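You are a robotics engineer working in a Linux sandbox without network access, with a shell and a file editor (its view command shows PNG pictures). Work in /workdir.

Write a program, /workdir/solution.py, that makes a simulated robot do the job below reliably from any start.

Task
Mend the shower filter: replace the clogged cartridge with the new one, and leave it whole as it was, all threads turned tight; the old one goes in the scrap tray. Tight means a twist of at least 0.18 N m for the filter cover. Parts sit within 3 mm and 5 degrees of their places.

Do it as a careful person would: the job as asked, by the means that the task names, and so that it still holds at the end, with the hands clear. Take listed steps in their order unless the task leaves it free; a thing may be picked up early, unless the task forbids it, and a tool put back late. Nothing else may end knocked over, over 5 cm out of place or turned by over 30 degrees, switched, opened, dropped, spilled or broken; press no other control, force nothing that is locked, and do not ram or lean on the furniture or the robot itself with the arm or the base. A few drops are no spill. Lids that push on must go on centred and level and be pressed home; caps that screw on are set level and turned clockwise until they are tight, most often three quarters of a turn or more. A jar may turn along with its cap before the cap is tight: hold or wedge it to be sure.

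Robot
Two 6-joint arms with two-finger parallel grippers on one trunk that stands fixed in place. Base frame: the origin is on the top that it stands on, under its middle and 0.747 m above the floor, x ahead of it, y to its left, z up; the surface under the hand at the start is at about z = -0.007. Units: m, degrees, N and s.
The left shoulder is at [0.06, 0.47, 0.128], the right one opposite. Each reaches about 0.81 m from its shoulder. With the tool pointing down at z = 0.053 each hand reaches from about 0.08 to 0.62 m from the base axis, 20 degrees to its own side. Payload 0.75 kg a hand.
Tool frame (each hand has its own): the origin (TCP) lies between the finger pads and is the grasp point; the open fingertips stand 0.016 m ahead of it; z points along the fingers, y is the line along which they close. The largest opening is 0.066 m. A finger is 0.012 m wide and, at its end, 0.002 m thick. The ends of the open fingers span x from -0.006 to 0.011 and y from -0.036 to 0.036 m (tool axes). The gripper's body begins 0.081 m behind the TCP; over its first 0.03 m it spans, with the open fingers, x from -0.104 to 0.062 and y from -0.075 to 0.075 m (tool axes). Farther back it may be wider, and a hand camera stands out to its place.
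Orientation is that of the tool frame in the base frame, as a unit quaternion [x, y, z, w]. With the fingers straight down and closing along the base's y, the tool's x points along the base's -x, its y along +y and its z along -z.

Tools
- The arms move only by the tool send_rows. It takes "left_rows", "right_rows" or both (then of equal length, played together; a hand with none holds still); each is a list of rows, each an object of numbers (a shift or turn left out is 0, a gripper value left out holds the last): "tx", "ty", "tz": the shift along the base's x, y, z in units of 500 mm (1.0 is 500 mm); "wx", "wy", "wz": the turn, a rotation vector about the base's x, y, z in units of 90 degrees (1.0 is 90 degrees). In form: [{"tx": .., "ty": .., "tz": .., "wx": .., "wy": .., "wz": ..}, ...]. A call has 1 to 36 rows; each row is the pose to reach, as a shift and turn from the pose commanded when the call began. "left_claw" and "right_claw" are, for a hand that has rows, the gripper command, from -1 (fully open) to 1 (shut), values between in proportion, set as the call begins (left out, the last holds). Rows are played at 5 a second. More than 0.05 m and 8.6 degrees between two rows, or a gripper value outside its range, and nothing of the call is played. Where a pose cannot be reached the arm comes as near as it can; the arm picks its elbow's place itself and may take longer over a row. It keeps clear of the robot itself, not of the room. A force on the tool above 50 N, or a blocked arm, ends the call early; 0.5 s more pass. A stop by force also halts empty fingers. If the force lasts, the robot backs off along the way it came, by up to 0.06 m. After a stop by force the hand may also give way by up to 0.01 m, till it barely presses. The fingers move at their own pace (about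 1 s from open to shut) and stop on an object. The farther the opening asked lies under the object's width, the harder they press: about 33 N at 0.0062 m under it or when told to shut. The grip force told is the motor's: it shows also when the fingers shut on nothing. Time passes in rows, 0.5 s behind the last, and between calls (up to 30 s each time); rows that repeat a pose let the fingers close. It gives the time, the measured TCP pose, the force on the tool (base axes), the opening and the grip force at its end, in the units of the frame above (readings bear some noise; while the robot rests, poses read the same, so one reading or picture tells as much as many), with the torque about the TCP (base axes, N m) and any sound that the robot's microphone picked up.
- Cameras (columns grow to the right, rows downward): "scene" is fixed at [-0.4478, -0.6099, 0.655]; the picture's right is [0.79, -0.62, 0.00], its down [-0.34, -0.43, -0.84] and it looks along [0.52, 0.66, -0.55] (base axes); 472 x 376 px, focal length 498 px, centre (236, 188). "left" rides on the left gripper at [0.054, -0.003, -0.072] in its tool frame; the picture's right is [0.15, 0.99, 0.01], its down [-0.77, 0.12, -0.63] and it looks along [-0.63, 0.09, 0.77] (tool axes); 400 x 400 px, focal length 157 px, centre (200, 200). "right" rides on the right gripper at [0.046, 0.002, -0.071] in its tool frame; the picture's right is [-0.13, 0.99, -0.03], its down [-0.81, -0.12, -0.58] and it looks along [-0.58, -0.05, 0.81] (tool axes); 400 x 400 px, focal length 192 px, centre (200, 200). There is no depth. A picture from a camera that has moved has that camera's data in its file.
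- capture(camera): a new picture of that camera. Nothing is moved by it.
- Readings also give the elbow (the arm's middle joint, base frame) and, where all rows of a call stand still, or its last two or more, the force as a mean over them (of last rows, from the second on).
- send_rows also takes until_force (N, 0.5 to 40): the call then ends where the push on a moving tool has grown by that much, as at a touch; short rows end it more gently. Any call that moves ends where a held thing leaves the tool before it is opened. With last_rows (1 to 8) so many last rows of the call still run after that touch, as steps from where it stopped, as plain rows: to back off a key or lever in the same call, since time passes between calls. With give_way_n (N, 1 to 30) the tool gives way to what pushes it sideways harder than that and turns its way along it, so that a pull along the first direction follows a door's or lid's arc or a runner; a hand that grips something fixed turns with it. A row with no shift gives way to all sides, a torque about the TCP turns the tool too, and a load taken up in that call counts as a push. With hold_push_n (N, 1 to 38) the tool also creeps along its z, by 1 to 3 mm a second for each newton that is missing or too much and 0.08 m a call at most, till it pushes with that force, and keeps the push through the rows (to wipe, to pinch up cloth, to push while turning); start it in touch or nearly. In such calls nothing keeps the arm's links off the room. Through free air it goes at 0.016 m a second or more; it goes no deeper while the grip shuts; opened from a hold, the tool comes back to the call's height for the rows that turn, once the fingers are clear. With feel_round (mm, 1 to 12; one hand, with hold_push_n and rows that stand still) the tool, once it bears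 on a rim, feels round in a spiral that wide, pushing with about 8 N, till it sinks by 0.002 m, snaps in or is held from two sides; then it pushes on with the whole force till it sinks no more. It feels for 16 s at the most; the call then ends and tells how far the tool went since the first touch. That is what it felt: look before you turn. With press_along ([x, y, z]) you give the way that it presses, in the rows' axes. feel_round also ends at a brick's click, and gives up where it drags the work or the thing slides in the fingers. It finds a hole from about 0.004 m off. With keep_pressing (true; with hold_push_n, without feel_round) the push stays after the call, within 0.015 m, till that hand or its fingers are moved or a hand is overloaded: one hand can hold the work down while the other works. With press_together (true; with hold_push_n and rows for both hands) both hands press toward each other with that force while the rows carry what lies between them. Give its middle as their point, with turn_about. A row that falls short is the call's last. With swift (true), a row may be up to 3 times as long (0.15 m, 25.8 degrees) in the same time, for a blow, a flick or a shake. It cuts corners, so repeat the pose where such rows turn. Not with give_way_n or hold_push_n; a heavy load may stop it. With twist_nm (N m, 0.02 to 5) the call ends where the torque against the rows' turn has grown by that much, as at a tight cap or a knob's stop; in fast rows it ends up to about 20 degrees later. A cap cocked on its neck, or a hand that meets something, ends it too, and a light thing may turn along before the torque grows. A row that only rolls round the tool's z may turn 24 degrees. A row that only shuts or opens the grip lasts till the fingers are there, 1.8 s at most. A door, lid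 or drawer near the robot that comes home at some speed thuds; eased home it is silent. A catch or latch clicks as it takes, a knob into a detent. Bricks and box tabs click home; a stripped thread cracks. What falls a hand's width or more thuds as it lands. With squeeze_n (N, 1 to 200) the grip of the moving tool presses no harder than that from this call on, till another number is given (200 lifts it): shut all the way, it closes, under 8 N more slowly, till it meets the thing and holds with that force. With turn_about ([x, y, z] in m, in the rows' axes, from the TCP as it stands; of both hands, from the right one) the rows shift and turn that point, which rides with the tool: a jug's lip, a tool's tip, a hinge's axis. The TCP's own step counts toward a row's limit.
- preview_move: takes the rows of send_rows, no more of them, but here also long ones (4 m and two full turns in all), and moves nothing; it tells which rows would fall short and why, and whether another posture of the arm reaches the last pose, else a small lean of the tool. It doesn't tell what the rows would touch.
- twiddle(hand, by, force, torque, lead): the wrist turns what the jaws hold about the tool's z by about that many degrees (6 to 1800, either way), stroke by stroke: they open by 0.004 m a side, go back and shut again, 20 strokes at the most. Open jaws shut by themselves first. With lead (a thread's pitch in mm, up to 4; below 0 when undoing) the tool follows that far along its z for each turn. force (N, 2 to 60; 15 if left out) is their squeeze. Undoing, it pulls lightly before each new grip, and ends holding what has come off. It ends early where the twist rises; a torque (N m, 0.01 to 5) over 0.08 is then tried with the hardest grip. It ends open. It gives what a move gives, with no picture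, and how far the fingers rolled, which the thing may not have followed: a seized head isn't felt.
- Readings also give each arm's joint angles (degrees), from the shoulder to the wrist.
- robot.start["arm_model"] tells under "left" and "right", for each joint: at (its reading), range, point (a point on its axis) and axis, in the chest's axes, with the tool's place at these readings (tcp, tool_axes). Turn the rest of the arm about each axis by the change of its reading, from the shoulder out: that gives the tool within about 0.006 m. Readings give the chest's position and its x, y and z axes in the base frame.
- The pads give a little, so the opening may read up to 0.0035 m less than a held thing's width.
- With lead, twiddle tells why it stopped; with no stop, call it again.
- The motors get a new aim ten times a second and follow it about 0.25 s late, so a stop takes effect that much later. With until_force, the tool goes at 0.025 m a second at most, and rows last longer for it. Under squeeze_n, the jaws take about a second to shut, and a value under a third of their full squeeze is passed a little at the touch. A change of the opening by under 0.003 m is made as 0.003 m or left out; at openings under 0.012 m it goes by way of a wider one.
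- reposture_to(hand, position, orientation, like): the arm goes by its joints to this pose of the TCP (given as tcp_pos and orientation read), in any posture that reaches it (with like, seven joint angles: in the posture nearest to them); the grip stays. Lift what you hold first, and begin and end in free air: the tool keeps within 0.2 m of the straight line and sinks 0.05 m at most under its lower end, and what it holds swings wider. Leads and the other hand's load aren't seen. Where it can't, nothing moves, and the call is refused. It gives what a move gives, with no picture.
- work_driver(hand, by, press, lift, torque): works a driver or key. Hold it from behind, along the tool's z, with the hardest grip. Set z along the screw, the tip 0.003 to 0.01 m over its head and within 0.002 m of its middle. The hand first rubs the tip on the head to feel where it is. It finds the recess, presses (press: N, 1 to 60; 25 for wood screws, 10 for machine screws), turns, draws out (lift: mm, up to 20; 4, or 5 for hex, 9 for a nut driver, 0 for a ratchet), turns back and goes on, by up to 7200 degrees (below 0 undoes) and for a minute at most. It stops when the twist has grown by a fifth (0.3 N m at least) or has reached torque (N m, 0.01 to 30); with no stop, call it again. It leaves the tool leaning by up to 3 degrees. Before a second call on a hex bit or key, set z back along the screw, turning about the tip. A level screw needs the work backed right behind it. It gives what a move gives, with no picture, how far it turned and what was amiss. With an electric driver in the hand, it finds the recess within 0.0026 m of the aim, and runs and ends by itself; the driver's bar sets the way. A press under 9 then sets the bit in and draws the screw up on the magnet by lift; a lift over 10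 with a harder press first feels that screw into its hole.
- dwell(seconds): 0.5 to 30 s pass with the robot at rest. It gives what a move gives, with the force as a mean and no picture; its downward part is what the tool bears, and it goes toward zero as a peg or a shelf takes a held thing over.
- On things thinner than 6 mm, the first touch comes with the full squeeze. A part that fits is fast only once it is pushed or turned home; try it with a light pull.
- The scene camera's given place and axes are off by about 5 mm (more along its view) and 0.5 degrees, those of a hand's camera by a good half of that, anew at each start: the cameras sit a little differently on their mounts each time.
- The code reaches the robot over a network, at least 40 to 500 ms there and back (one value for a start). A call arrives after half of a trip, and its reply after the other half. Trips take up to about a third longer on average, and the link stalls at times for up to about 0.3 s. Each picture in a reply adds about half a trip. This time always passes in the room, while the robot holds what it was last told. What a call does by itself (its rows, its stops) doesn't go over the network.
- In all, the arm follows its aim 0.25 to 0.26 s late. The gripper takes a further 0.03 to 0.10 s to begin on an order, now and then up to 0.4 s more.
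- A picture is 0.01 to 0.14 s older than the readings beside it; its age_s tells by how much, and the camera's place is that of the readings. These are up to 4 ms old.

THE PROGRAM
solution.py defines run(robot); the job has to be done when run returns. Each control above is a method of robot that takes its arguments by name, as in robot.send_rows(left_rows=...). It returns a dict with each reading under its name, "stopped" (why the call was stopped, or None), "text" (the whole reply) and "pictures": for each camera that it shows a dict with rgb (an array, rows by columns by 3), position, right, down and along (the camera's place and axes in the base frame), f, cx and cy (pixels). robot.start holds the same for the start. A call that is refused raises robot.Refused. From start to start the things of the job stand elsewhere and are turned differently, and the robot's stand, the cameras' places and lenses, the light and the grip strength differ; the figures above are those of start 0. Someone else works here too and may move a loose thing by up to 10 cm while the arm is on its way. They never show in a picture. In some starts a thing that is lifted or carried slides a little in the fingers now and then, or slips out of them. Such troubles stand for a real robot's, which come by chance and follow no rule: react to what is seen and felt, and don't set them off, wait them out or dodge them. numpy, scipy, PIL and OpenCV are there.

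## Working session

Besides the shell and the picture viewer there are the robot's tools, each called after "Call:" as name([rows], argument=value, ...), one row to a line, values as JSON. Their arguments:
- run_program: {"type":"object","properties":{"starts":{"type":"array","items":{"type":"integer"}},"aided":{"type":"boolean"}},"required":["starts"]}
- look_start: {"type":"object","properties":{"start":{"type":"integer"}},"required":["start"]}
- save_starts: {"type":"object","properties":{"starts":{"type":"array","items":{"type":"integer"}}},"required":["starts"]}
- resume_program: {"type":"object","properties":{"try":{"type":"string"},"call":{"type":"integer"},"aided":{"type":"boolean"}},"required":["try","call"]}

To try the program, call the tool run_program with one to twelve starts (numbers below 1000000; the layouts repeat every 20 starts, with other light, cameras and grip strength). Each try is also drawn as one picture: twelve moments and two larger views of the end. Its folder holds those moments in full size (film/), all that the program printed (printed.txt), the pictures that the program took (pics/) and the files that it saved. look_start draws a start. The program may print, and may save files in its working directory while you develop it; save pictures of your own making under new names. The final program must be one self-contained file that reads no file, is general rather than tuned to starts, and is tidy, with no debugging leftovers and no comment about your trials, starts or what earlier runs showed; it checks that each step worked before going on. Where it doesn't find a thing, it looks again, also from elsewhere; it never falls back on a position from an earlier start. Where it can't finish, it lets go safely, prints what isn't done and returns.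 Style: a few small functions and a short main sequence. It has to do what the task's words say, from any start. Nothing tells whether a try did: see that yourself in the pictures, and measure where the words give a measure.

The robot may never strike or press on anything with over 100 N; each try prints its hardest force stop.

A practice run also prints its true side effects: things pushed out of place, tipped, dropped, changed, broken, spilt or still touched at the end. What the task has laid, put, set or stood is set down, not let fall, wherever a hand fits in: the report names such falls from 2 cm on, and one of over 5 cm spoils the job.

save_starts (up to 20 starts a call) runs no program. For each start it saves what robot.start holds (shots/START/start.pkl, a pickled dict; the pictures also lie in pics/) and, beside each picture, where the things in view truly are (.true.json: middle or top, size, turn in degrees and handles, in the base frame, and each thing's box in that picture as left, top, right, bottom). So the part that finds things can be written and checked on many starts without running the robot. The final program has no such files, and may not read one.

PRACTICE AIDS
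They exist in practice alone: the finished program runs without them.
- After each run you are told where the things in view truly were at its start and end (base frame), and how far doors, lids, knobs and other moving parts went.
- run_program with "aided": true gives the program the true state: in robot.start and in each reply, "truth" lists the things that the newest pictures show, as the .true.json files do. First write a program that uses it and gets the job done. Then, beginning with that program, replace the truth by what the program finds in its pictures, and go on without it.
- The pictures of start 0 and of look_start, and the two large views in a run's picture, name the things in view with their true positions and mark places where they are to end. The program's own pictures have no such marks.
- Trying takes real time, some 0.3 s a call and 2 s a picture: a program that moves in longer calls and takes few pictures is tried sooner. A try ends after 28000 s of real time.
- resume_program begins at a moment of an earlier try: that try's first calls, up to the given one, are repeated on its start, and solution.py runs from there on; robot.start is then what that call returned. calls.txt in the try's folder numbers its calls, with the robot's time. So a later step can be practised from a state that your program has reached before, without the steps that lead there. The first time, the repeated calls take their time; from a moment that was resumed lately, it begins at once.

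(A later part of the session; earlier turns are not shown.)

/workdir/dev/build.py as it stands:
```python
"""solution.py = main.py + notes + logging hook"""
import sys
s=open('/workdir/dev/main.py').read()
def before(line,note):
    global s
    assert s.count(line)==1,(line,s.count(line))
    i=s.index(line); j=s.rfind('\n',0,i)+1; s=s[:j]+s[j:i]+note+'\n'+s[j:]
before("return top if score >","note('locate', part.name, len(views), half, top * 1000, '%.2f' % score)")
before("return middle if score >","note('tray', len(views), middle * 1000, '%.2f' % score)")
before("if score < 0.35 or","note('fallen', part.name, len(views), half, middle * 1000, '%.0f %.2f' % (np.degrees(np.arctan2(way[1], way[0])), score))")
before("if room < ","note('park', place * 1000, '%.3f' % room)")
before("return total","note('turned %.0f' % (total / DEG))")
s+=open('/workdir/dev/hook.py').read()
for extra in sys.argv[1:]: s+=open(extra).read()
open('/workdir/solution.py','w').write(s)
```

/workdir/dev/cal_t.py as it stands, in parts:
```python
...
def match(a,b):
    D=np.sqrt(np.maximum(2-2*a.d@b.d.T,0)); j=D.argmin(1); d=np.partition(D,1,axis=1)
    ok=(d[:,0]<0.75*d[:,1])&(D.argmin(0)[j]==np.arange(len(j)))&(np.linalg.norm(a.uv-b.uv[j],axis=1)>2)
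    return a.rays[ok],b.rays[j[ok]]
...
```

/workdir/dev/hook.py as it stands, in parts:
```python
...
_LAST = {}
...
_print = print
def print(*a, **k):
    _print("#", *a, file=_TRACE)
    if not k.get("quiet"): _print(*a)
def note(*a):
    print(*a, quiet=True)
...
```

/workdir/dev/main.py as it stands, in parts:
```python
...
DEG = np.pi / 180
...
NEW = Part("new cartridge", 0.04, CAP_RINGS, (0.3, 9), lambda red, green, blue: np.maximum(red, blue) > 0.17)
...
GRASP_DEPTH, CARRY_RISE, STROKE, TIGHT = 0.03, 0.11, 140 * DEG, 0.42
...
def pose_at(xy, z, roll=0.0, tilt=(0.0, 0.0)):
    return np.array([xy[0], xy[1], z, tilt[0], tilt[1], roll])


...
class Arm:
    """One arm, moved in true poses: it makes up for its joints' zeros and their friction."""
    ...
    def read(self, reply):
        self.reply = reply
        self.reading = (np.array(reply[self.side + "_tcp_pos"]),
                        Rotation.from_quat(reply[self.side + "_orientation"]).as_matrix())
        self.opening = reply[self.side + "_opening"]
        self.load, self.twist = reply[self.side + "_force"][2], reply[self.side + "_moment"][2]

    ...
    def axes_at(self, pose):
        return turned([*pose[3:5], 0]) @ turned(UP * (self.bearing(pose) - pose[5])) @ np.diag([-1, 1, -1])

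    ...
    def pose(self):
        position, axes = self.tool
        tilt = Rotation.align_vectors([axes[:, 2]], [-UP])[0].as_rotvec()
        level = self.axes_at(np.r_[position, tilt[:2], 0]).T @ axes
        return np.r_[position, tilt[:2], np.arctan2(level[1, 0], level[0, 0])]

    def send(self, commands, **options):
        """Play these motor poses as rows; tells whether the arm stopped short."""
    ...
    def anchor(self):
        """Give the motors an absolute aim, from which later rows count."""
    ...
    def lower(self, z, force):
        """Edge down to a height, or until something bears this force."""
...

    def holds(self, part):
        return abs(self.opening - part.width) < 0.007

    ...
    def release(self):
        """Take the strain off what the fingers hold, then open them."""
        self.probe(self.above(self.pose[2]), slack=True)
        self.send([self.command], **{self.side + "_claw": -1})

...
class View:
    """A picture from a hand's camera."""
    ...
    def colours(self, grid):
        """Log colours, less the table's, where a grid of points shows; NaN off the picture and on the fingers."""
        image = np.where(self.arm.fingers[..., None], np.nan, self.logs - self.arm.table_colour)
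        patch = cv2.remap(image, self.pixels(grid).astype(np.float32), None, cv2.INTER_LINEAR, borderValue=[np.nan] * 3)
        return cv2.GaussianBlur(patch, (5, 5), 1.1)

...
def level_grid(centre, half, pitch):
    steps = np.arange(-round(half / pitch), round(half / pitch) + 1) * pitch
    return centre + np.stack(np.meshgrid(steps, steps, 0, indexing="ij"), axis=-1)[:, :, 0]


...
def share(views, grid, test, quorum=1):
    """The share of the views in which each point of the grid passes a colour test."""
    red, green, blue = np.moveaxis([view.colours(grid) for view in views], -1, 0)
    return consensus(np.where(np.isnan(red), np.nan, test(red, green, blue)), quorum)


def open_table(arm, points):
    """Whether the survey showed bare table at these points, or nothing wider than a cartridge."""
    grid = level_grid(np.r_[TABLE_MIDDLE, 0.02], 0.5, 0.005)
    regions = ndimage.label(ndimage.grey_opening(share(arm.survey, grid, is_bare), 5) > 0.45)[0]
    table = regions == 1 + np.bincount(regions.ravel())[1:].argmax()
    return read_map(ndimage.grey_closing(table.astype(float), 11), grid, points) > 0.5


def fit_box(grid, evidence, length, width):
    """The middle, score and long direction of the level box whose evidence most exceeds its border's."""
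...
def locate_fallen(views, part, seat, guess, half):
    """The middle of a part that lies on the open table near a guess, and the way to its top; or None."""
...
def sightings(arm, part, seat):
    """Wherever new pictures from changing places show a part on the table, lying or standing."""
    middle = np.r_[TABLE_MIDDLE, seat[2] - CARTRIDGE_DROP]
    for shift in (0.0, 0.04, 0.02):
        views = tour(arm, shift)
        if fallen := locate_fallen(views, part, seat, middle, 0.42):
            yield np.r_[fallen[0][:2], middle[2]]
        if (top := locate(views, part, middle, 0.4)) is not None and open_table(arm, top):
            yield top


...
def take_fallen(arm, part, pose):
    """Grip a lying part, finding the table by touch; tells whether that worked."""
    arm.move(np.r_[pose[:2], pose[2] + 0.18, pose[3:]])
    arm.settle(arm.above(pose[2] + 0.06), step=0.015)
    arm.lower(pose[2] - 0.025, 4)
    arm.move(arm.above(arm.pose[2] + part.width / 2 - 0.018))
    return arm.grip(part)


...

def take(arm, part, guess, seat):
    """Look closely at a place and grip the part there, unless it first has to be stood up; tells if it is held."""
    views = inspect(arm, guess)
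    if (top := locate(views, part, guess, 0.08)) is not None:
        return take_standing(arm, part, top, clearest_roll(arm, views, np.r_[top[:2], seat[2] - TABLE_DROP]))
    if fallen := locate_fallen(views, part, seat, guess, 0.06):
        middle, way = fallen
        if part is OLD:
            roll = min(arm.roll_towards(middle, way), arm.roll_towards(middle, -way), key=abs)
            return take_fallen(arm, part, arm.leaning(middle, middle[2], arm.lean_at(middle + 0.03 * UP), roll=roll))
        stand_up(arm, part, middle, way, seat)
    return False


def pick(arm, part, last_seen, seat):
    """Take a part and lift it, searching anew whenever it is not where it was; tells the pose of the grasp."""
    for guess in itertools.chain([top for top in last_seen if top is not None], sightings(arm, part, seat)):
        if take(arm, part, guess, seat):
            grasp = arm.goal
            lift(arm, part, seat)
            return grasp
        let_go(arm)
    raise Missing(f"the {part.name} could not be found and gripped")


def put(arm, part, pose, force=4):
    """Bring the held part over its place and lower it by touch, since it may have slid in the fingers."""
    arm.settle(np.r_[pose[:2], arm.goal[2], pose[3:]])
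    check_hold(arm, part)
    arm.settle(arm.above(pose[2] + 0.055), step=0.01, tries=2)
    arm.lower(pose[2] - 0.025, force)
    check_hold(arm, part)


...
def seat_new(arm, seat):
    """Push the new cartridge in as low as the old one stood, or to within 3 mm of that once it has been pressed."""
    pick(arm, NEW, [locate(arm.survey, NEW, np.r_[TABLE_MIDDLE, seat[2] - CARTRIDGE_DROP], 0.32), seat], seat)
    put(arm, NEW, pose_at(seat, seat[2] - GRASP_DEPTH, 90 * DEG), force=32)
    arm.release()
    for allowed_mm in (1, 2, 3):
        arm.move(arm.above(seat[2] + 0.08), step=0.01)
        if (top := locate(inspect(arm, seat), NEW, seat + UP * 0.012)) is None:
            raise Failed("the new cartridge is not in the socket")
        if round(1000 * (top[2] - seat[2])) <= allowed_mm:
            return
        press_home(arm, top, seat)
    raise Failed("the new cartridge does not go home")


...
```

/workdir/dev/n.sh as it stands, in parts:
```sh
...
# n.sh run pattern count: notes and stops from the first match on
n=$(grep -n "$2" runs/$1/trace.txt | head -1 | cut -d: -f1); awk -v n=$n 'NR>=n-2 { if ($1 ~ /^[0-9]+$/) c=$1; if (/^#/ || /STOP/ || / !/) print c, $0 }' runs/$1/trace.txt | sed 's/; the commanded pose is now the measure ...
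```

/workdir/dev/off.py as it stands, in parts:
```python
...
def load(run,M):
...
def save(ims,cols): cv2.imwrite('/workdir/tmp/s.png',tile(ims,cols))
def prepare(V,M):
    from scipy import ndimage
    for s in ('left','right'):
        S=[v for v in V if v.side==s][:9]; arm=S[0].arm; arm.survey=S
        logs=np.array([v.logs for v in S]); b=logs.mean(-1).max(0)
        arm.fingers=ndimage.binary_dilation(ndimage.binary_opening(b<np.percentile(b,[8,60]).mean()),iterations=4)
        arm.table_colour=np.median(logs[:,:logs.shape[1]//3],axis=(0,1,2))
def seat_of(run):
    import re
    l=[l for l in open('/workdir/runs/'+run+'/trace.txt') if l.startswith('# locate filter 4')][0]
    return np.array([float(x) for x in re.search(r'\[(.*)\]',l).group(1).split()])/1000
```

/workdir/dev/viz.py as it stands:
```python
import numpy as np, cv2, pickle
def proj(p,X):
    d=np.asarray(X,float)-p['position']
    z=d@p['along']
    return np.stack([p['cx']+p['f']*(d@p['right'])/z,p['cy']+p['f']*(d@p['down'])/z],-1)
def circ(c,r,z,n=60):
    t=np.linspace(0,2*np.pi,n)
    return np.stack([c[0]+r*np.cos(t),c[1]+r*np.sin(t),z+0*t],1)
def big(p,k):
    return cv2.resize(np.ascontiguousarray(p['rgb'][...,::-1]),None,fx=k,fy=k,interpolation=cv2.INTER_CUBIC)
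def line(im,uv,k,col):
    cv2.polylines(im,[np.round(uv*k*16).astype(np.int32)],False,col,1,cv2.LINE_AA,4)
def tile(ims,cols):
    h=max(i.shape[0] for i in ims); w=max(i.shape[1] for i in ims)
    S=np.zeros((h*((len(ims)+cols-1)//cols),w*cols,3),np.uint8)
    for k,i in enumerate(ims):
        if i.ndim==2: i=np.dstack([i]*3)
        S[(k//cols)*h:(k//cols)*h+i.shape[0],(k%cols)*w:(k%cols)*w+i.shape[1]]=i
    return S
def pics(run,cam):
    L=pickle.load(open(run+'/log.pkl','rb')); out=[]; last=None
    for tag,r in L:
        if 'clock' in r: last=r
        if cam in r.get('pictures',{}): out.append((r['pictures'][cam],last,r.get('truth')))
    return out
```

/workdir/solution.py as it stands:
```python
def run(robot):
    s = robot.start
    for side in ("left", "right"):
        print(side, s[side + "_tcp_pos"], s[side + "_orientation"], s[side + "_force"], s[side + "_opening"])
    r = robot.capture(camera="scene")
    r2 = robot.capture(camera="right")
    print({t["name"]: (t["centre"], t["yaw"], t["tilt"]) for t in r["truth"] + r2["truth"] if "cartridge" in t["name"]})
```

```bash
cd /workdir && grep "seat_new\|take_standing" runs/042_start6611/trace.txt | grep " r " | grep "new(" | sed 's/ err([^)]*)//; s/ Mz[^ ]*//; s/ [a-z_/]*\/\([a-z_]*\/[a-z_]*\) / \1 /' | cut -c1-140 | head -20
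cat > dev/entry.py <<'E'
"""true offset and tilt of the new cartridge just before it meets the socket, and as it ends"""
import glob,pickle,sys,numpy as np
out=[]
for f in sorted(glob.glob('/workdir/runs/0[234]*/log.pkl')):
    run=f.split('/')[-2]
    if int(run[:3])<int(sys.argv[1]): continue
    L=pickle.load(open(f,'rb')); tr={t['name']:t for t in L[0][4]['truth']}; old=None; pre=post=None
    for e in L:
        for t in (e[8] if e[0]=='look' else e[4].get('truth')) or []:
            tr[t['name']]=t
            if t['name']=='clogged cartridge' and old is None: old=np.array(t['centre'])
        if e[0]=='send' and 'seat_new/put/lower' in e[3] and post is None:
            n=tr['new cartridge']; d=(np.array(n['centre'])-old)*1000
            if d[2]>19: pre=(d,n['tilt'])
        if e[0]=='look' and pre and post is None:
            n=tr['new cartridge']; post=((np.array(n['centre'])-old)*1000,n['tilt'])
    if post: out.append('%s %d,%d t%d > %d,%d,%d t%d'%(run[9:],*np.round(pre[0][:2]),pre[1],*np.round(post[0]),post[1]))
print(' | '.join(out))
E
python3 dev/entry.py 26
```

```text
188 395s r lift/probe at(162.8,-182.2,178.0 r-30) F(1,1,-7) op36.3 new(159,-179,163 y-172 t0)
189 398s r lift/probe at(163.2,-181.8,233.6 r-30) F(1,-1,-7) op36.3 new(159,-179,218 y-171 t1)
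190 403s r settle/probe at(307.5,-104.8,232.0 r90) F(-7,-9,-7) op36.3 new(302,-99,218 y54 t1)
191 404s r settle/probe at(307.7,-104.2,232.5 r90) F(-7,-10,-7) op36.3 new(302,-99,219 y54 t1)
192 405s r settle/probe at(308.2,-104.0,234.2 r90) F(-8,-11,-7) op36.3 new(303,-99,221 y54 t1)
193 408s r settle/probe at(307.8,-105.0,150.8 r90) F(0,1,3) op36.3 new(303,-100,137 y55 t1)
194 409s r settle/probe at(308.1,-104.3,148.2 r90) F(-1,-2,2) op36.3 new(303,-100,135 y54 t1)
195 410s r lower/probe at(308.6,-103.7,144.7 r90) F(0,1,3) op36.3 new(304,-99,131 y54 t1)
196 411s r lower/probe at(308.2,-103.7,139.8 r90) F(0,0,3) op36.3 new(303,-99,126 y54 t1)
197 412s r lower/probe at(308.1,-103.4,135.4 r90) F(1,0,3) op36.3 new(303,-99,122 y54 t1)
198 414s r lower/probe at(308.6,-103.1,130.4 r90) F(-0,1,3) op36.3 new(304,-98,117 y54 t1)
199 415s r lower/probe at(308.0,-102.9,126.8 r90) F(5,7,-1) op36.3 new(303,-98,113 y54 t1)
200 416s r lower/probe at(309.5,-104.1,124.3 r90) F(6,10,0) op36.3 new(305,-99,111 y54 t1)
201 417s r lower/probe at(309.8,-103.7,123.3 r90) F(6,8,1) op36.3 new(305,-99,110 y54 t1)
202 418s r lower/probe at(308.7,-104.5,120.4 r90) F(2,4,-1) op36.3 new(304,-100,107 y54 t1)
203 419s r lower/probe at(307.3,-103.5,113.1 r90) F(-0,-1,2) op36.3 new(303,-99,99 y55 t1)
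206 423s r lower/probe at(307.3,-103.9,109.9 r90) F(-2,-2,14) op36.3 new(303,-99,96 y54 t1)
207 424s r lower/probe at(307.7,-103.6,108.0 r90) F(-1,-0,16) op36.3 new(303,-99,95 y54 t1)
208 425s r lower/probe at(307.3,-103.8,104.4 r90) F(0,0,18) op36.3 new(303,-99,91 y54 t1)
209 426s r lower/probe at(307.4,-103.6,101.9 r90) F(2,2,20) op36.3 new(303,-99,89 y54 t1)
36 1,0 t0 > 1,-1,0 t0 | 40 0,0 t0 > 0,-1,0 t0 | 41 0,-1 t0 > 0,-1,0 t0 | 42 1,-1 t1 > 0,-1,0 t0 | 43 0,0 t0 > 0,0,0 t0 | 44 1,0 t1 > 0,0,0 t0 | 45 0,-1 t1 > 0,-1,1 t0 | 46 0,-1 t1 > 0,-1,0 t1 | 47 0,0 t0 > -1,0,0 t0 | 48 0,0 t0 > 0,-1,1 t0 | 49 0,0 t0 > 0,0,0 t0 | 51 1,0 t1 > 0,-1,0 t0 | 21 0,0 t0 > 0,-1,0 t0 | 22 1,0 t1 > 0,0,0 t0 | 45 0,0 t0 > 0,-1,0 t0 | 60 0,0 t0 > 0,-1,0 t0 | 61 1,-1 t1 > 1,0,0 t0 | 62 0,-1 t0 > 0,-1,0 t0 | 63 1,0 t0 > 0,0,0 t0 | 64 -1,0 t0 > -1,0,0 t0 | 65 0,-1 t0 > 0,-1,1 t0 | 66 0,0 t0 > 0,-1,0 t0 | 67 0,0 t0 > 1,0,0 t0 | 68 0,0 t1 > 1,-1,0 t0 | 13 -1,0 t0 > -1,0,0 t0 | 21 0,-2 t1 > 0,-1,0 t0 | 45 1,-1 t0 > 1,-1,0 t0 | 62 0,0 t1 > 0,0,0 t0 | 67 0,0 t0 > 0,0,0 t0 | 69 0,0 t0 > 0,0,0 t0 | 83 1,0 t0 > 1,0,0 t0 | 84 0,0 t0 > 0,0,0 t0 | 85 0,0 t0 > 0,-1,0 t0 | 86 0,0 t0 > 1,0,0 t0 | 87 0,0 t1 > 0,0,0 t0 | 88 0,0 t1 > 0,0,0 t0 | 89 0,0 t0 > 0,0,0 t0 | 91 0,0 t1 > 1,0,0 t0 | 92 -1,-1 t0 > 0,0,0 t0 | 96 1,1 t0 > 1,0,0 t0 | 98 -1,1 t0 > -1,0,0 t0 | 99 0,-1 t1 > 0,-1,1 t1 | 100 0,-1 t0 > 0,-1,0 t0 | 101 1,-1 t1 > 1,0,0 t0 | 102 0,-1 t1 > 0,-1,0 t0 | 103 0,1 t1 > 0,0,0 t1 | 110 0,1 t1 > 0,0,0 t1 | 116 0,0 t0 > 0,0,0 t0 | 117 0,0 t1 > 0,0,0 t0 | 119 0,0 t0 > 0,-1,0 t0 | 94 1,0 t0 > 1,0,0 t0 | 95 0,0 t0 > 0,-1,0 t0 | 97 1,0 t1 > 0,1,0 t0 | 130 0,0 t1 > 0,0,0 t0 | 2313 -2,0 t1 > -1,0,0 t1 | 45014 -1,1 t0 > 0,0,0 t0 | 6611 1,-1 t1 > 1,0,0 t0
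```

Call:
resume_program(try="041_start6611", call=210, aided=true)

```text
start 6611: the program ran to its end; ended at 431 s after 2 calls; force stops 0; side effects: sf cartridge is still touched; picture: runs/044_start6611/film.png
truly, at the start (base frame, m): new cartridge middle [0.159, -0.178, 0.043], turned -171.0 degrees; filter cover middle [0.303, -0.099, 0.09], turned 93.0 degrees; clogged cartridge middle [0.303, -0.099, 0.081], turned -94.0 degrees; scrap top [0.391, 0.162, 0.0], turned -103.0 degrees; scrap tray middle [0.391, 0.162, 0.011], turned -103.0 degrees; leaflet middle [0.619, -0.147, 0.134], turned -99.0 degrees; cross handle middle [0.369, -0.518, 0.005], turned -59.0 degrees
truly, at the end (base frame, m): new cartridge middle [0.304, -0.099, 0.102], turned 49.0 degrees; filter cover middle [0.381, -0.316, 0.04], turned 122.0 degrees; clogged cartridge middle [0.394, 0.161, 0.047], turned -45.0 degrees; scrap top [0.391, 0.162, 0.0], turned -103.0 degrees; scrap tray middle [0.391, 0.162, 0.011], turned -103.0 degrees; leaflet middle [0.619, -0.147, 0.134], turned -99.0 degrees; cross handle middle [0.369, -0.518, 0.005], turned -59.0 degrees
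left [0.2362, 0.3636, 0.3321] [0.257, 0.966, -0.013, 0.014] [-3.3, 2.6, -5.3] 0.066
right [0.2984, -0.0992, 0.1473] [0.292, 0.956, 0.015, -0.019] [0.3, 0.9, 32.3] 0.0365
{'new cartridge': ([0.304, -0.099, 0.102], 49.0, 5), 'clogged cartridge': ([0.394, 0.161, 0.047], -45.0, 0)}
```

```bash
cd /workdir && grep -l feel_round dev/*.py; cat > dev/feel.py <<'E'

def _run(robot):
    arm = Arm(robot, "right")
    arm.anchor()
    def tell(what):
        r = robot.capture(camera="right")
        _print(what, np.round(arm.pose[:3] * 1000, 1), arm.reply["right_force"], arm.reply["clock"], [(t["centre"], t["tilt"]) for t in r["truth"] if t["name"] == "new cartridge"])
    tell("start")
    r = robot.send_rows(right_rows=[{}] * 3, hold_push_n=10, feel_round=7)
    _print([l for l in r["text"].split("\n") if not l.startswith(("left", "right_", "right joints", "chest", "clock"))])
    arm.read(r); tell("felt")
    arm.anchor(); arm.goal = arm.pose
    arm.lower(arm.pose[2] - 0.04, 32); tell("pressed")
    arm.release(); tell("released")
E
python3 dev/build.py dev/feel.py
```

```text
(no output)
```

Call:
resume_program(try="041_start6611", call=204, aided=true)

```text
start 6611: the program ran to its end; ended at 464 s after 23 calls; force stops 0; side effects: the hand isn't clear of sf cartridge; picture: runs/045_start6611/film.png
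truly, at the start (base frame, m): new cartridge middle [0.159, -0.178, 0.043], turned -171.0 degrees; filter cover middle [0.303, -0.099, 0.09], turned 93.0 degrees; clogged cartridge middle [0.303, -0.099, 0.081], turned -94.0 degrees; scrap top [0.391, 0.162, 0.0], turned -103.0 degrees; scrap tray middle [0.391, 0.162, 0.011], turned -103.0 degrees; leaflet middle [0.619, -0.147, 0.134], turned -99.0 degrees; cross handle middle [0.369, -0.518, 0.005], turned -59.0 degrees
truly, at the end (base frame, m): new cartridge middle [0.303, -0.1, 0.081], turned 49.0 degrees; filter cover middle [0.381, -0.316, 0.04], turned 122.0 degrees; clogged cartridge middle [0.394, 0.161, 0.047], turned -45.0 degrees; scrap top [0.391, 0.162, 0.0], turned -103.0 degrees; scrap tray middle [0.391, 0.162, 0.011], turned -103.0 degrees; leaflet middle [0.619, -0.147, 0.134], turned -99.0 degrees; cross handle middle [0.369, -0.518, 0.005], turned -59.0 degrees
start [301.3 -99.2 149.2] [1.0, 2.3, 0.3] 423.9 [([0.305, -0.099, 0.103], 3)]
['the right tool went since the first touch: [-0.0013, -0.0021, -0.0066]', 'stopped in row 3 (right hand): it sank and bears again, or is held from two sides; the commanded pose is now the measured one']
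felt [ 300.  -101.1  142.7] [-0.6, -2.8, -1.4] 441.7 [([0.303, -0.1, 0.097], 2)]
pressed [ 300.1 -100.6  125.4] [1.2, 2.8, 34.5] 459.4 [([0.303, -0.1, 0.081], 1)]
released [ 299.6 -102.   125.8] [-1.8, -4.9, -3.8] 462.9 [([0.303, -0.1, 0.081], 1)]
```

Call:
resume_program(try="041_start6611", call=216, aided=true)

```text
start 6611: the program ran to its end; ended at 467 s after 22 calls; force stops 0; side effects: the hand isn't clear of sf cartridge; picture: runs/046_start6611/film.png
truly, at the start (base frame, m): new cartridge middle [0.159, -0.178, 0.043], turned -171.0 degrees; filter cover middle [0.303, -0.099, 0.09], turned 93.0 degrees; clogged cartridge middle [0.303, -0.099, 0.081], turned -94.0 degrees; scrap top [0.391, 0.162, 0.0], turned -103.0 degrees; scrap tray middle [0.391, 0.162, 0.011], turned -103.0 degrees; leaflet middle [0.619, -0.147, 0.134], turned -99.0 degrees; cross handle middle [0.369, -0.518, 0.005], turned -59.0 degrees
truly, at the end (base frame, m): new cartridge middle [0.301, -0.101, 0.082], turned 49.0 degrees; filter cover middle [0.381, -0.316, 0.04], turned 122.0 degrees; clogged cartridge middle [0.394, 0.161, 0.047], turned -45.0 degrees; scrap top [0.391, 0.162, 0.0], turned -103.0 degrees; scrap tray middle [0.391, 0.162, 0.011], turned -103.0 degrees; leaflet middle [0.619, -0.147, 0.134], turned -99.0 degrees; cross handle middle [0.369, -0.518, 0.005], turned -59.0 degrees
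start [298.5 -99.  146.1] [2.3, 2.9, 2.3] 437.9 [([0.303, -0.098, 0.102], 5)]
['the right tool went since the first touch: [-0.0031, -0.0019, -0.0052]', 'stopped in row 3 (right hand): it sank and bears again, or is held from two sides; the commanded pose is now the measured one']
felt [ 295.3 -100.8  141.1] [-1.2, -3.9, -0.8] 446.9 [([0.3, -0.1, 0.098], 5)]
pressed [ 297.2 -101.4  125.2] [2.6, 3.1, 34.8] 463.4 [([0.301, -0.101, 0.082], 4)]
released [ 297.  -102.9  125.2] [-3.7, -5.7, -3.2] 466.6 [([0.301, -0.101, 0.082], 4)]
```

```bash
cd /workdir && cat >> dev/off.py <<'E'
def unaided(run,like,M,calls):
    """views of an unaided try, with mount and errors from a logged view of the same start"""
    import json
    run='/workdir/runs/'+run
    n=[int(l.split()[0]) for l in open(run+'/calls.txt') if 'capture' in l]
    d=dict(zip(n,[p for p in sorted(glob.glob(run+'/pics/*.png')) if '/000_' not in p])); out=[]
    for c in calls:
        p=json.load(open(d[c][:-3]+'json')); p['rgb']=cv2.imread(d[c])[...,::-1].copy(); p['position']=np.array(p['position'])
        u,_,vt=np.linalg.svd(np.column_stack([p['right'],p['down'],p['along']])@like.mount[1].T); axes=u@vt
        like.arm.reading=(p['position']-axes@like.mount[0],axes); v=M.View(like.arm,p); v.n=c; out.append(v)
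    return out
E
cat > dev/f1.py <<'E'
import sys; sys.path.insert(0,'/workdir/dev')
import main as M; from off import *
V=load('042_start6611',M); prepare(V,M); seat=seat_of('042_start6611'); like=[v for v in V if v.side=='right'][-1]
T=unaided('041_start6611',like,M,range(424,441,2)); C=unaided('041_start6611',like,M,range(442,449,2))
print(np.exp(like.arm.table_colour)-8)
print(M.locate_fallen(T,M.NEW,seat,np.r_[M.TABLE_MIDDLE,0],0.42)[0]*1000, M.locate_fallen(C,M.NEW,seat,np.array([.16,-.09,0]),0.06))
grid=M.level_grid(np.r_[.16,-.09,seat[2]-M.TABLE_DROP+.02],.13,.002); ims=[]
for W in (T,C): 
    s=M.share(W,grid,M.NEW.side,2); ims.append(s); print(M.fit_box(grid,s**3,.092,.04)[1])
ims+= [M.open_table(like.arm,grid)*1., M.share(like.arm.survey,grid,M.NEW.side)]
ims=[np.dstack([i]*3)*255 for i in ims]+[np.nan_to_num(128+300*v.colours(grid))[...,::-1] for v in C]
save([cv2.resize(np.clip(i,0,255).astype(np.uint8),None,fx=1.5,fy=1.5) for i in ims],4)
E
python3 dev/f1.py; cat > solution.py <<'E'
def run(robot):
    s = robot.start
    print(s["left_tcp_pos"], s["left_orientation"], s["left_force"], s["left_opening"], s["left_joint angles"], [l for l in s["text"].split("\n") if not l.startswith(("left_", "right_", "left joints", "right joints", "chest", "clock"))])
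E
```

```text
[119. 121. 115.]
[162.  -82.    4.7] None
0.5401989035836212
0.2786319130345394
```

View /workdir/tmp/s.png

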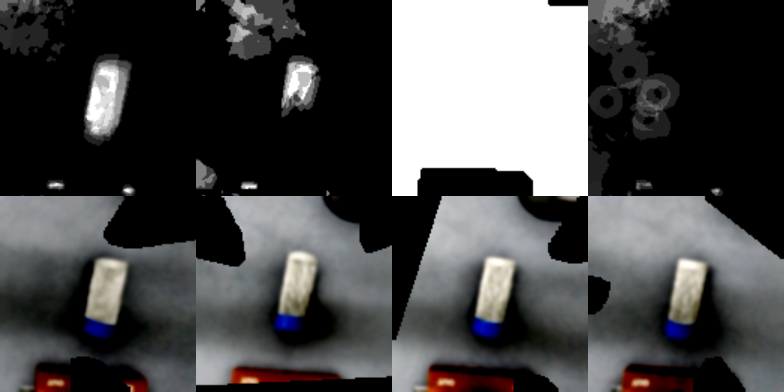

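Call:
resume_program(try="041_start2313", call=196)

```text
start 2313: the program ran to its end; ended at 422 s after 0 calls; force stops 0; side effects: sf spent is still touched; picture: runs/047_start2313/film.png
truly, at the start (base frame, m): new cartridge middle [0.174, -0.028, 0.048], turned -15.0 degrees; filter cover middle [0.108, -0.077, 0.098], turned -84.0 degrees; clogged cartridge middle [0.108, -0.077, 0.089], turned -84.0 degrees; scrap top [0.127, 0.216, 0.001], turned -86.0 degrees; leaflet middle [0.394, -0.118, 0.138], turned -87.0 degrees; scrap tray middle [0.127, 0.216, 0.012], turned -86.0 degrees; cross handle middle [0.338, -0.508, 0.006], turned -19.0 degrees; tape measure middle [0.483, -0.559, 0.031], turned -142.0 degrees
truly, at the end (base frame, m): new cartridge middle [0.174, -0.028, 0.048], turned -15.0 degrees; filter cover middle [0.217, -0.237, 0.044], turned -118.0 degrees; clogged cartridge middle [0.08, 0.014, 0.033], turned 155.0 degrees; scrap top [0.127, 0.216, 0.001], turned -86.0 degrees; scrap tray middle [0.127, 0.216, 0.012], turned -86.0 degrees; leaflet middle [0.394, -0.118, 0.138], turned -87.0 degrees; cross handle middle [0.338, -0.508, 0.006], turned -19.0 degrees; tape measure middle [0.483, -0.559, 0.031], turned -142.0 degrees
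[0.0725, 0.0156, 0.0834] [0.792, 0.609, -0.041, 0.003] [-0.1, -1.6, 4.8] 0.0659 [86.8, 21.0, 0.0, 89.3, 4.0, 66.9, -19.6] ["left hand out of reach, approached as far as the arm can: row 9 (row 9: the arm would meet the robot's body; short by 0.008 m and 0.0 degrees)"]
```

Call:
resume_program(try="041_start2313", call=249)

```text
start 2313: the program ran to its end; ended at 534 s after 0 calls; force stops 0; side effects: sf spent is still touched; picture: runs/048_start2313/film.png
truly, at the start (base frame, m): new cartridge middle [0.174, -0.028, 0.048], turned -15.0 degrees; filter cover middle [0.108, -0.077, 0.098], turned -84.0 degrees; clogged cartridge middle [0.108, -0.077, 0.089], turned -84.0 degrees; scrap top [0.127, 0.216, 0.001], turned -86.0 degrees; leaflet middle [0.394, -0.118, 0.138], turned -87.0 degrees; scrap tray middle [0.127, 0.216, 0.012], turned -86.0 degrees; cross handle middle [0.338, -0.508, 0.006], turned -19.0 degrees; tape measure middle [0.483, -0.559, 0.031], turned -142.0 degrees
truly, at the end (base frame, m): new cartridge middle [0.174, -0.028, 0.048], turned -15.0 degrees; filter cover middle [0.217, -0.237, 0.044], turned -118.0 degrees; clogged cartridge middle [0.08, 0.014, 0.032], turned 155.0 degrees; scrap top [0.127, 0.216, 0.001], turned -86.0 degrees; scrap tray middle [0.127, 0.216, 0.012], turned -86.0 degrees; leaflet middle [0.394, -0.118, 0.138], turned -87.0 degrees; cross handle middle [0.338, -0.508, 0.006], turned -19.0 degrees; tape measure middle [0.483, -0.559, 0.031], turned -142.0 degrees
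[0.0796, 0.0356, 0.0452] [0.792, 0.61, -0.035, 0.001] [-0.4, 3.1, 2.9] 0.0659 [85.9, 21.0, 0.0, 97.4, 3.8, 59.5, -20.7] ["left hand out of reach, approached as far as the arm can: row 1 (row 1: the arm would meet the robot's body; short by 0.008 m and 2.0 degrees)"]
```

```bash
cd /workdir && cp dev/main.py dev/main_v6.py && python3 - <<'E'
p='dev/main.py'
s=open(p).read()
def sub(a,b):
    global s
    assert s.count(a)==1,a; s=s.replace(a,b)
sub('''    def holds(self, part):
''','''    def feel_round(self):
        """Circle under a light push until the held part sinks into its hole or is held from two sides."""
        if not self.send([self.command] * 3, hold_push_n=10, feel_round=7):
            self.anchor()

    def holds(self, part):
''')
sub('''def put(arm, part, pose, force=4):''','''def put(arm, part, pose):''')
sub('''    arm.lower(pose[2] - 0.025, force)
''','''    arm.lower(pose[2] - 0.025, 4)
''')
sub('''    put(arm, NEW, pose_at(seat, seat[2] - GRASP_DEPTH, 90 * DEG), force=32)
''','''    put(arm, NEW, pose_at(seat, seat[2] - GRASP_DEPTH, 90 * DEG))
    arm.feel_round()
    arm.lower(seat[2] - GRASP_DEPTH - 0.025, 32)
''')
sub('''    """Wherever new pictures from changing places show a part on the table, lying or standing."""
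''','''    """Wherever new pictures from changing places show a part on the table, lying or standing, and these pictures."""
''')
sub('''            yield np.r_[fallen[0][:2], middle[2]]
''','''            yield np.r_[fallen[0][:2], middle[2]], views
''')
sub('''            yield top
''','''            yield top, views
''')
sub('''def take(arm, part, guess, seat):''','''def take(arm, part, guess, far_views, seat):''')
sub('''    if fallen := locate_fallen(views, part, seat, guess, 0.06):
        middle, way = fallen
''','''    fits = (locate_fallen(pictures, part, seat, guess, 0.06) for pictures in (views, views + far_views))
    if fallen := next(filter(None, fits), None):
        middle, way = fallen
''')
sub('''    for guess in itertools.chain([top for top in last_seen if top is not None], sightings(arm, part, seat)):
        if take(arm, part, guess, seat):
''','''    remembered = [(top, []) for top in last_seen if top is not None]
    for guess, far_views in itertools.chain(remembered, sightings(arm, part, seat)):
        if take(arm, part, guess, far_views, seat):
''')
open(p,'w').write(s)
E
awk 'length>120' dev/main.py | wc -l
cat >> dev/f1.py <<'E'
for t,c in ((424,442),(455,473),(486,504)):
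    T=unaided('041_start6611',like,M,range(t,t+17,2)); C=unaided('041_start6611',like,M,range(c,c+7,2))
    print(M.fit_box(grid,M.share(C+T,grid,M.NEW.side,2)**3,.092,.04)[1], np.concatenate(M.locate_fallen(C+T,M.NEW,seat,np.array([.16,-.09,0]),0.06))*1000)
E
python3 dev/f1.py | tail -3
cat > dev/miss.py <<'E'

# development only: take the new cartridge off-centre and askew at odd start clocks, to exercise the feeling
_take_standing = take_standing
def take_standing(arm, part, top, roll):
    if part is not NEW or _LAST.get("missed"): return _take_standing(arm, part, top, roll)
    _LAST["missed"] = True
    rng = np.random.default_rng(int(arm.reply["clock"] * 10)); skew = rng.choice([0, 0, -4, 4]) * DEG
    note("skew %.0f" % (skew / DEG))
    leaning = arm.leaning
    def skewed(*a, **k):
        p = leaning(*a, **k); p[3:5] += skew * arm.axes_at(p)[:2, 1]; return p
    arm.leaning = skewed
    try: return _take_standing(arm, part, top, roll)
    finally: del arm.leaning
E
python3 dev/build.py dev/miss.py
```

```text
0
0.2786319130345394
0.3510995495989357 [ 158.   -82.     4.7 1000.     0.     0. ]
0.3866081035350209 [ 158.   -84.     4.7 1000.     0.     0. ]Traceback (most recent call last):
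  File "/workdir/dev/f1.py", line 15, in <module>
    print(M.fit_box(grid,M.share(C+T,grid,M.NEW.side,2)**3,.092,.04)[1], np.concatenate(M.locate_fallen(C+T,M.NEW,seat,np.array([.16,-.09,0]),0.06))*1000)
                                                                         ~~~~~~~~~~~~~~^^^^^^^^^^^^^^^^^^^^^^^^^^^^^^^^^^^^^^^^^^^^^^^^^^^^^^^^^^^^^
TypeError: dispatcher for __array_function__ did not return an iterable
```

Call:
run_program(starts=[120,121,123,125,126,128,130,131,134,136], aided=true)

```text
start 120: the program ran to its end; ended at 540 s after 310 calls; force stops 0; side effects: none; picture: runs/049_start120/film.png
truly, at the start (base frame, m): new cartridge middle [0.019, -0.307, 0.046], turned 38.0 degrees; filter cover middle [0.1, -0.052, 0.1], turned 127.0 degrees; clogged cartridge middle [0.1, -0.052, 0.089], turned -91.0 degrees; leaflet middle [0.391, 0.072, 0.121], turned -109.0 degrees; cross handle middle [0.193, -0.467, 0.002], turned -17.0 degrees; scrap tray middle [0.148, 0.252, 0.01], turned -92.0 degrees; tape measure middle [0.489, -0.614, 0.029], turned -130.0 degrees
truly, at the end (base frame, m): new cartridge middle [0.1, -0.053, 0.089], turned -43.0 degrees; filter cover middle [0.1, -0.052, 0.098], turned -35.0 degrees; clogged cartridge middle [0.149, 0.245, 0.05], turned -69.0 degrees; cross handle middle [0.193, -0.467, 0.002], turned -17.0 degrees; scrap tray middle [0.148, 0.251, 0.01], turned -92.0 degrees; leaflet middle [0.391, 0.072, 0.121], turned -109.0 degrees
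Done: the new cartridge is in, the cover is tight and the old cartridge is in the tray.

start 121: the program ran to its end; ended at 544 s after 304 calls; force stops 0; side effects: none; picture: runs/049_start121/film.png
truly, at the start (base frame, m): new cartridge middle [0.169, -0.316, 0.052], turned -59.0 degrees; filter cover middle [0.149, -0.089, 0.106], turned 10.0 degrees; clogged cartridge middle [0.149, -0.089, 0.096], turned -92.0 degrees; scrap top [0.227, 0.209, 0.002], turned -86.0 degrees; leaflet middle [0.432, -0.1, 0.136], turned -95.0 degrees; scrap tray middle [0.227, 0.209, 0.014], turned -86.0 degrees; cross handle middle [0.29, -0.434, 0.008], turned -19.0 degrees
truly, at the end (base frame, m): new cartridge middle [0.15, -0.09, 0.096], turned -98.0 degrees; filter cover middle [0.149, -0.089, 0.105], turned 155.0 degrees; clogged cartridge middle [0.227, 0.212, 0.056], turned -53.0 degrees; scrap top [0.227, 0.209, 0.002], turned -86.0 degrees; cross handle middle [0.29, -0.434, 0.008], turned -19.0 degrees; scrap tray middle [0.227, 0.209, 0.014], turned -86.0 degrees; leaflet middle [0.432, -0.1, 0.136], turned -95.0 degrees
Done: the new cartridge is in, the cover is tight and the old cartridge is in the tray.

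start 123: the program ran to its end; ended at 987 s after 504 calls; force stops 0; side effects: none; picture: runs/049_start123/film.png
truly, at the start (base frame, m): new cartridge middle [0.175, -0.089, 0.048], turned 49.0 degrees; filter cover middle [0.093, -0.153, 0.1], turned -98.0 degrees; clogged cartridge middle [0.093, -0.153, 0.091], turned -98.0 degrees; scrap top [0.202, 0.115, -0.002], turned -107.0 degrees; leaflet middle [0.375, -0.163, 0.134], turned -91.0 degrees; cross handle middle [0.237, -0.541, 0.003], turned -19.0 degrees
truly, at the end (base frame, m): new cartridge middle [0.065, -0.148, 0.101], turned 6.0 degrees; filter cover middle [0.205, -0.259, 0.044], turned -104.0 degrees; clogged cartridge middle [0.19, 0.111, 0.052], turned -44.0 degrees; scrap top [0.201, 0.115, -0.002], turned -107.0 degrees; leaflet middle [0.375, -0.163, 0.134], turned -91.0 degrees; cross handle middle [0.237, -0.541, 0.003], turned -19.0 degrees; scrap tray middle [0.201, 0.115, 0.011], turned -107.0 degrees
Trying again: the new cartridge is not in the socket.
Trying again: the new cartridge could not be found and gripped.
Not done: new cartridge in, cover on and tight (the new cartridge could not be found and gripped).

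start 125: the program ran to its end; ended at 703 s after 374 calls; force stops 0; side effects: none; picture: runs/049_start125/film.png
truly, at the start (base frame, m): new cartridge middle [0.293, -0.252, 0.044], turned 79.0 degrees; filter cover middle [0.345, -0.09, 0.095], turned -18.0 degrees; clogged cartridge middle [0.345, -0.09, 0.085], turned -88.0 degrees; scrap top [0.385, 0.21, -0.004], turned -82.0 degrees; scrap tray middle [0.385, 0.21, 0.008], turned -82.0 degrees; leaflet middle [0.618, -0.157, 0.119], turned -99.0 degrees; cross handle middle [0.549, -0.437, 0.0], turned -40.0 degrees
truly, at the end (base frame, m): new cartridge middle [0.345, -0.09, 0.085], turned 13.0 degrees; filter cover middle [0.345, -0.09, 0.095], turned -98.0 degrees; clogged cartridge middle [0.381, 0.207, 0.048], turned -35.0 degrees; scrap top [0.385, 0.21, -0.004], turned -82.0 degrees; scrap tray middle [0.385, 0.21, 0.008], turned -82.0 degrees
Done: the new cartridge is in, the cover is tight and the old cartridge is in the tray.

start 126: the program ran to its end; ended at 632 s after 320 calls; force stops 0; side effects: none; picture: runs/049_start126/film.png
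truly, at the start (base frame, m): new cartridge middle [0.3, -0.183, 0.043], turned -56.0 degrees; filter cover middle [0.221, -0.1, 0.091], turned 31.0 degrees; clogged cartridge middle [0.221, -0.1, 0.082], turned -57.0 degrees; scrap top [0.1, 0.188, -0.002], turned -47.0 degrees; leaflet middle [0.402, 0.145, 0.125], turned -58.0 degrees; cross handle middle [0.504, -0.372, 0.003], turned -1.0 degrees; scrap tray middle [0.1, 0.188, 0.011], turned -47.0 degrees
truly, at the end (base frame, m): new cartridge middle [0.221, -0.1, 0.082], turned -145.0 degrees; filter cover middle [0.221, -0.1, 0.09], turned 57.0 degrees; clogged cartridge middle [0.092, 0.18, 0.047], turned -47.0 degrees; scrap top [0.1, 0.188, -0.002], turned -47.0 degrees; leaflet middle [0.402, 0.145, 0.125], turned -58.0 degrees; scrap tray middle [0.1, 0.188, 0.011], turned -47.0 degrees; cross handle middle [0.504, -0.372, 0.003], turned -1.0 degrees
Done: the new cartridge is in, the cover is tight and the old cartridge is in the tray.

start 128: the program ran to its end; ended at 591 s after 322 calls; force stops 0; side effects: none; picture: runs/049_start128/film.png
truly, at the start (base frame, m): new cartridge middle [0.124, -0.153, 0.045], turned -7.0 degrees; filter cover middle [0.184, -0.126, 0.093], turned -81.0 degrees; clogged cartridge middle [0.184, -0.126, 0.084], turned -81.0 degrees; scrap top [0.196, 0.178, 0.0], turned -93.0 degrees; leaflet middle [0.5, -0.158, 0.133], turned -84.0 degrees; scrap tray middle [0.196, 0.178, 0.012], turned -93.0 degrees; cross handle middle [0.464, -0.466, 0.005], turned 52.0 degrees
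truly, at the end (base frame, m): new cartridge middle [0.185, -0.127, 0.085], turned -177.0 degrees; filter cover middle [0.184, -0.126, 0.093], turned -149.0 degrees; clogged cartridge middle [0.198, 0.177, 0.049], turned -43.0 degrees; scrap top [0.196, 0.178, 0.0], turned -93.0 degrees; scrap tray middle [0.196, 0.178, 0.012], turned -93.0 degrees; cross handle middle [0.464, -0.466, 0.005], turned 52.0 degrees; leaflet middle [0.5, -0.158, 0.133], turned -84.0 degrees
Done: the new cartridge is in, the cover is tight and the old cartridge is in the tray.

start 130: the program ran to its end; ended at 659 s after 349 calls; force stops 0; side effects: none; picture: runs/049_start130/film.png
truly, at the start (base frame, m): new cartridge middle [0.144, -0.184, 0.041], turned 28.0 degrees; filter cover middle [0.114, -0.077, 0.089], turned -42.0 degrees; clogged cartridge middle [0.114, -0.077, 0.08], turned -97.0 degrees; scrap top [0.203, 0.218, -0.004], turned -94.0 degrees; leaflet middle [0.333, -0.147, 0.126], turned -98.0 degrees; scrap tray middle [0.203, 0.218, 0.009], turned -94.0 degrees; cross handle middle [0.219, -0.559, 0.001], turned -60.0 degrees
truly, at the end (base frame, m): new cartridge middle [0.114, -0.077, 0.08], turned -158.0 degrees; filter cover middle [0.114, -0.077, 0.088], turned 158.0 degrees; clogged cartridge middle [0.2, 0.218, 0.045], turned -60.0 degrees; scrap top [0.203, 0.218, -0.004], turned -94.0 degrees; leaflet middle [0.333, -0.147, 0.126], turned -98.0 degrees; scrap tray middle [0.203, 0.218, 0.009], turned -94.0 degrees; cross handle middle [0.219, -0.559, 0.001], turned -60.0 degrees
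Done: the new cartridge is in, the cover is tight and the old cartridge is in the tray.

start 131: the program ran to its end; ended at 530 s after 311 calls; force stops 0; side effects: none; picture: runs/049_start131/film.png
truly, at the start (base frame, m): new cartridge middle [0.159, -0.178, 0.043], turned -171.0 degrees; filter cover middle [0.303, -0.099, 0.09], turned 93.0 degrees; clogged cartridge middle [0.303, -0.099, 0.081], turned -94.0 degrees; scrap top [0.391, 0.162, 0.0], turned -103.0 degrees; scrap tray middle [0.391, 0.162, 0.011], turned -103.0 degrees; leaflet middle [0.619, -0.147, 0.134], turned -99.0 degrees; cross handle middle [0.369, -0.518, 0.005], turned -59.0 degrees
truly, at the end (base frame, m): new cartridge middle [0.303, -0.1, 0.081], turned 54.0 degrees; filter cover middle [0.303, -0.099, 0.089], turned -5.0 degrees; clogged cartridge middle [0.39, 0.163, 0.047], turned -45.0 degrees; scrap top [0.391, 0.162, 0.0], turned -103.0 degrees; cross handle middle [0.369, -0.518, 0.005], turned -59.0 degrees; scrap tray middle [0.391, 0.162, 0.011], turned -103.0 degrees
Done: the new cartridge is in, the cover is tight and the old cartridge is in the tray.

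start 134: the program ran to its end; ended at 631 s after 315 calls; force stops 0; side effects: none; picture: runs/049_start134/film.png
truly, at the start (base frame, m): new cartridge middle [0.323, -0.209, 0.039], turned -47.0 degrees; filter cover middle [0.175, -0.022, 0.084], turned -95.0 degrees; clogged cartridge middle [0.175, -0.022, 0.076], turned -95.0 degrees; scrap top [0.279, 0.247, -0.003], turned -90.0 degrees; leaflet middle [0.507, 0.084, 0.129], turned -94.0 degrees; scrap tray middle [0.279, 0.247, 0.01], turned -90.0 degrees; cross handle middle [0.284, -0.369, 0.002], turned -31.0 degrees
truly, at the end (base frame, m): new cartridge middle [0.175, -0.021, 0.076], turned -61.0 degrees; filter cover middle [0.175, -0.022, 0.084], turned 55.0 degrees; clogged cartridge middle [0.283, 0.248, 0.043], turned -64.0 degrees; scrap top [0.279, 0.247, -0.003], turned -90.0 degrees; cross handle middle [0.284, -0.369, 0.002], turned -31.0 degrees; scrap tray middle [0.279, 0.247, 0.01], turned -90.0 degrees; tape measure middle [0.468, -0.56, 0.024], turned -63.0 degrees
Done: the new cartridge is in, the cover is tight and the old cartridge is in the tray.

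start 136: the program ran to its end; ended at 538 s after 318 calls; force stops 0; side effects: none; picture: runs/049_start136/film.png
truly, at the start (base frame, m): new cartridge middle [0.288, -0.201, 0.044], turned -17.0 degrees; filter cover middle [0.176, -0.211, 0.09], turned -14.0 degrees; clogged cartridge middle [0.176, -0.211, 0.081], turned -102.0 degrees; scrap top [0.312, 0.051, 0.001], turned -87.0 degrees; leaflet middle [0.461, -0.343, 0.137], turned -94.0 degrees; cross handle middle [0.27, -0.645, 0.006], turned 6.0 degrees
truly, at the end (base frame, m): new cartridge middle [0.176, -0.211, 0.081], turned -89.0 degrees; filter cover middle [0.176, -0.211, 0.09], turned -89.0 degrees; clogged cartridge middle [0.32, 0.052, 0.048], turned -38.0 degrees; scrap top [0.312, 0.051, 0.001], turned -87.0 degrees; leaflet middle [0.461, -0.343, 0.137], turned -94.0 degrees; cross handle middle [0.27, -0.645, 0.006], turned 6.0 degrees
Done: the new cartridge is in, the cover is tight and the old cartridge is in the tray.
```

```bash
cd /workdir && cp dev/main.py solution.py; cat > dev/felt.py <<'E'
import glob,pickle,sys,re,numpy as np
for f in sorted(glob.glob('/workdir/runs/%s*/log.pkl'%sys.argv[1])):
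    L=pickle.load(open(f,'rb')); tr={}; old=None; out=[]; last=None; clock=0
    for e in L:
        for t in (e[8] if e[0]=='look' else e[4].get('truth')) or []:
            tr[t['name']]=t
            if t['name']=='clogged cartridge' and old is None: old=np.array(t['centre'])
        if e[0]!='send': continue
        who=e[3]; key=next((k for k in ('seat_new/put/settle','seat_new/put/lower','feel_round','seat_new/lower','seat_new/release','press_home') if k in who),None)
        if key:
            n=tr['new cartridge']; s='%s %d,%d,%d t%d'%(key.split('/')[-1][:4],*np.round((np.array(n['centre'])-old)*1000),n['tilt'])
            if key=='feel_round': s+=' %ds'%(e[4]['clock']-clock)
            if key==last: out[-1]=s
            else: out.append(s)
        last=key; clock=e[4]['clock']
    T=open(f[:-7]+'trace.txt').read()
    print(f.split('/')[-2][9:],re.findall(r'# skew (\S+)',T),' | '.join(out[:8]),[m[:22] for m in re.findall(r'feel_round.*STOP [^:]*: (.*)',T)])
E
python3 dev/felt.py 049
```

```text
120 ['0'] sett 2,-3,53 t1 | lowe 0,-1,17 t0 | feel 0,0,11 t0 6s | lowe 0,-1,0 t0 | rele 0,-1,0 t0 ['it sank and bears agai']
121 ['4'] sett 0,-2,52 t4 | lowe 1,-1,24 t4 | feel -3,1,13 t4 7s | lowe 1,-1,0 t0 | rele 1,-1,0 t0 ['it sank and bears agai']
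123 ['4'] sett 3,0,51 t4 | lowe 2,-1,25 t4 | feel -4,1,23 t14 17s | lowe -13,2,19 t23 | rele -28,5,10 t43 []
125 ['-4'] sett -3,2,56 t4 | lowe -1,1,25 t4 | feel 4,-3,20 t6 17s | lowe 0,0,0 t0 | rele 0,0,0 t0 []
126 ['0'] sett -1,1,53 t1 | lowe 1,0,18 t1 | feel 1,0,10 t1 16s | lowe 0,0,0 t0 | rele 0,0,0 t0 []
128 ['-4'] sett -3,-1,51 t3 | lowe -1,1,23 t3 | feel 3,0,16 t3 17s | lowe 2,-1,1 t3 | rele 2,-1,1 t3 []
130 ['4'] sett 3,-1,49 t4 | lowe 0,1,22 t4 | feel -3,2,10 t5 7s | lowe 0,1,0 t0 | rele 0,1,0 t0 | pres 0,0,0 t0 ['it sank and bears agai']
131 ['0'] sett 1,0,55 t1 | lowe 0,0,16 t1 | feel 0,0,11 t1 10s | lowe 0,-1,0 t0 | rele 0,-1,0 t0 ['it sank and bears agai']
134 ['-4'] sett 0,1,57 t4 | lowe 0,1,21 t5 | feel 4,-1,8 t5 11s | lowe 0,1,0 t0 | rele 0,1,0 t0 ['it sank and bears agai']
136 ['-4'] sett -2,2,53 t4 | lowe -2,0,22 t4 | feel 5,-1,14 t6 12s | lowe 0,0,0 t0 | rele 0,0,0 t0 ['it sank and bears agai']
```

```bash
cd /workdir && grep -m1 feel_round runs/049_start123/trace.txt | cut -c1-40;  grep -m1 feel_round runs/049_start125/trace.txt | cut -c1-40; python3 - <<'E'
import glob,re,numpy as np
for f in sorted(glob.glob('/workdir/runs/0[34]*/trace.txt')):
    run=f.split('/')[-2]
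    if int(run[:3])<33: continue
    pos={}; out=[]
    for l in open(f):
        for n,x,y,z in re.findall(r'(old|new|cov)\((-?\d+),(-?\d+),(-?\d+)',l): pos[n]=np.array([int(x),int(y)])
        m=re.match(r'# fallen (\w\w\w).* 9 0.42 \[(.*)\] \S+ (\S+)',l)
        if m:
            d=np.linalg.norm(np.array(m.group(2).split(),float)[:2]-pos[m.group(1)])
            if d>30 and float(m.group(3))>0.25: out.append('%s %s d%d'%(m.group(1),m.group(3),d))
    if out: print(run,out[:5])
E
cat > dev/feel.py <<'E'

def _run(robot):
    arm = Arm(robot, "right")
    arm.anchor()
    def tell(what):
        r = robot.capture(camera="right")
        _print(what, arm.reply["clock"], [(t["centre"], t["tilt"]) for t in r["truth"] if t["name"] == "new cartridge"])
    tell("start")
    if not arm.send([arm.command] * 3, hold_push_n=3, feel_round=7): arm.anchor()
    tell("felt")
    arm.lower(arm.pose[2] - 0.04, 32)
    arm.release(); tell("released")
E
python3 dev/build.py dev/feel.py
```

```text
216 433s r attempt/seat_new/feel_round a
222 420s r attempt/seat_new/feel_round a
035_start76 ['old 0.57 d30', 'old 0.56 d45']
036_start96 ['old 0.53 d42']
```

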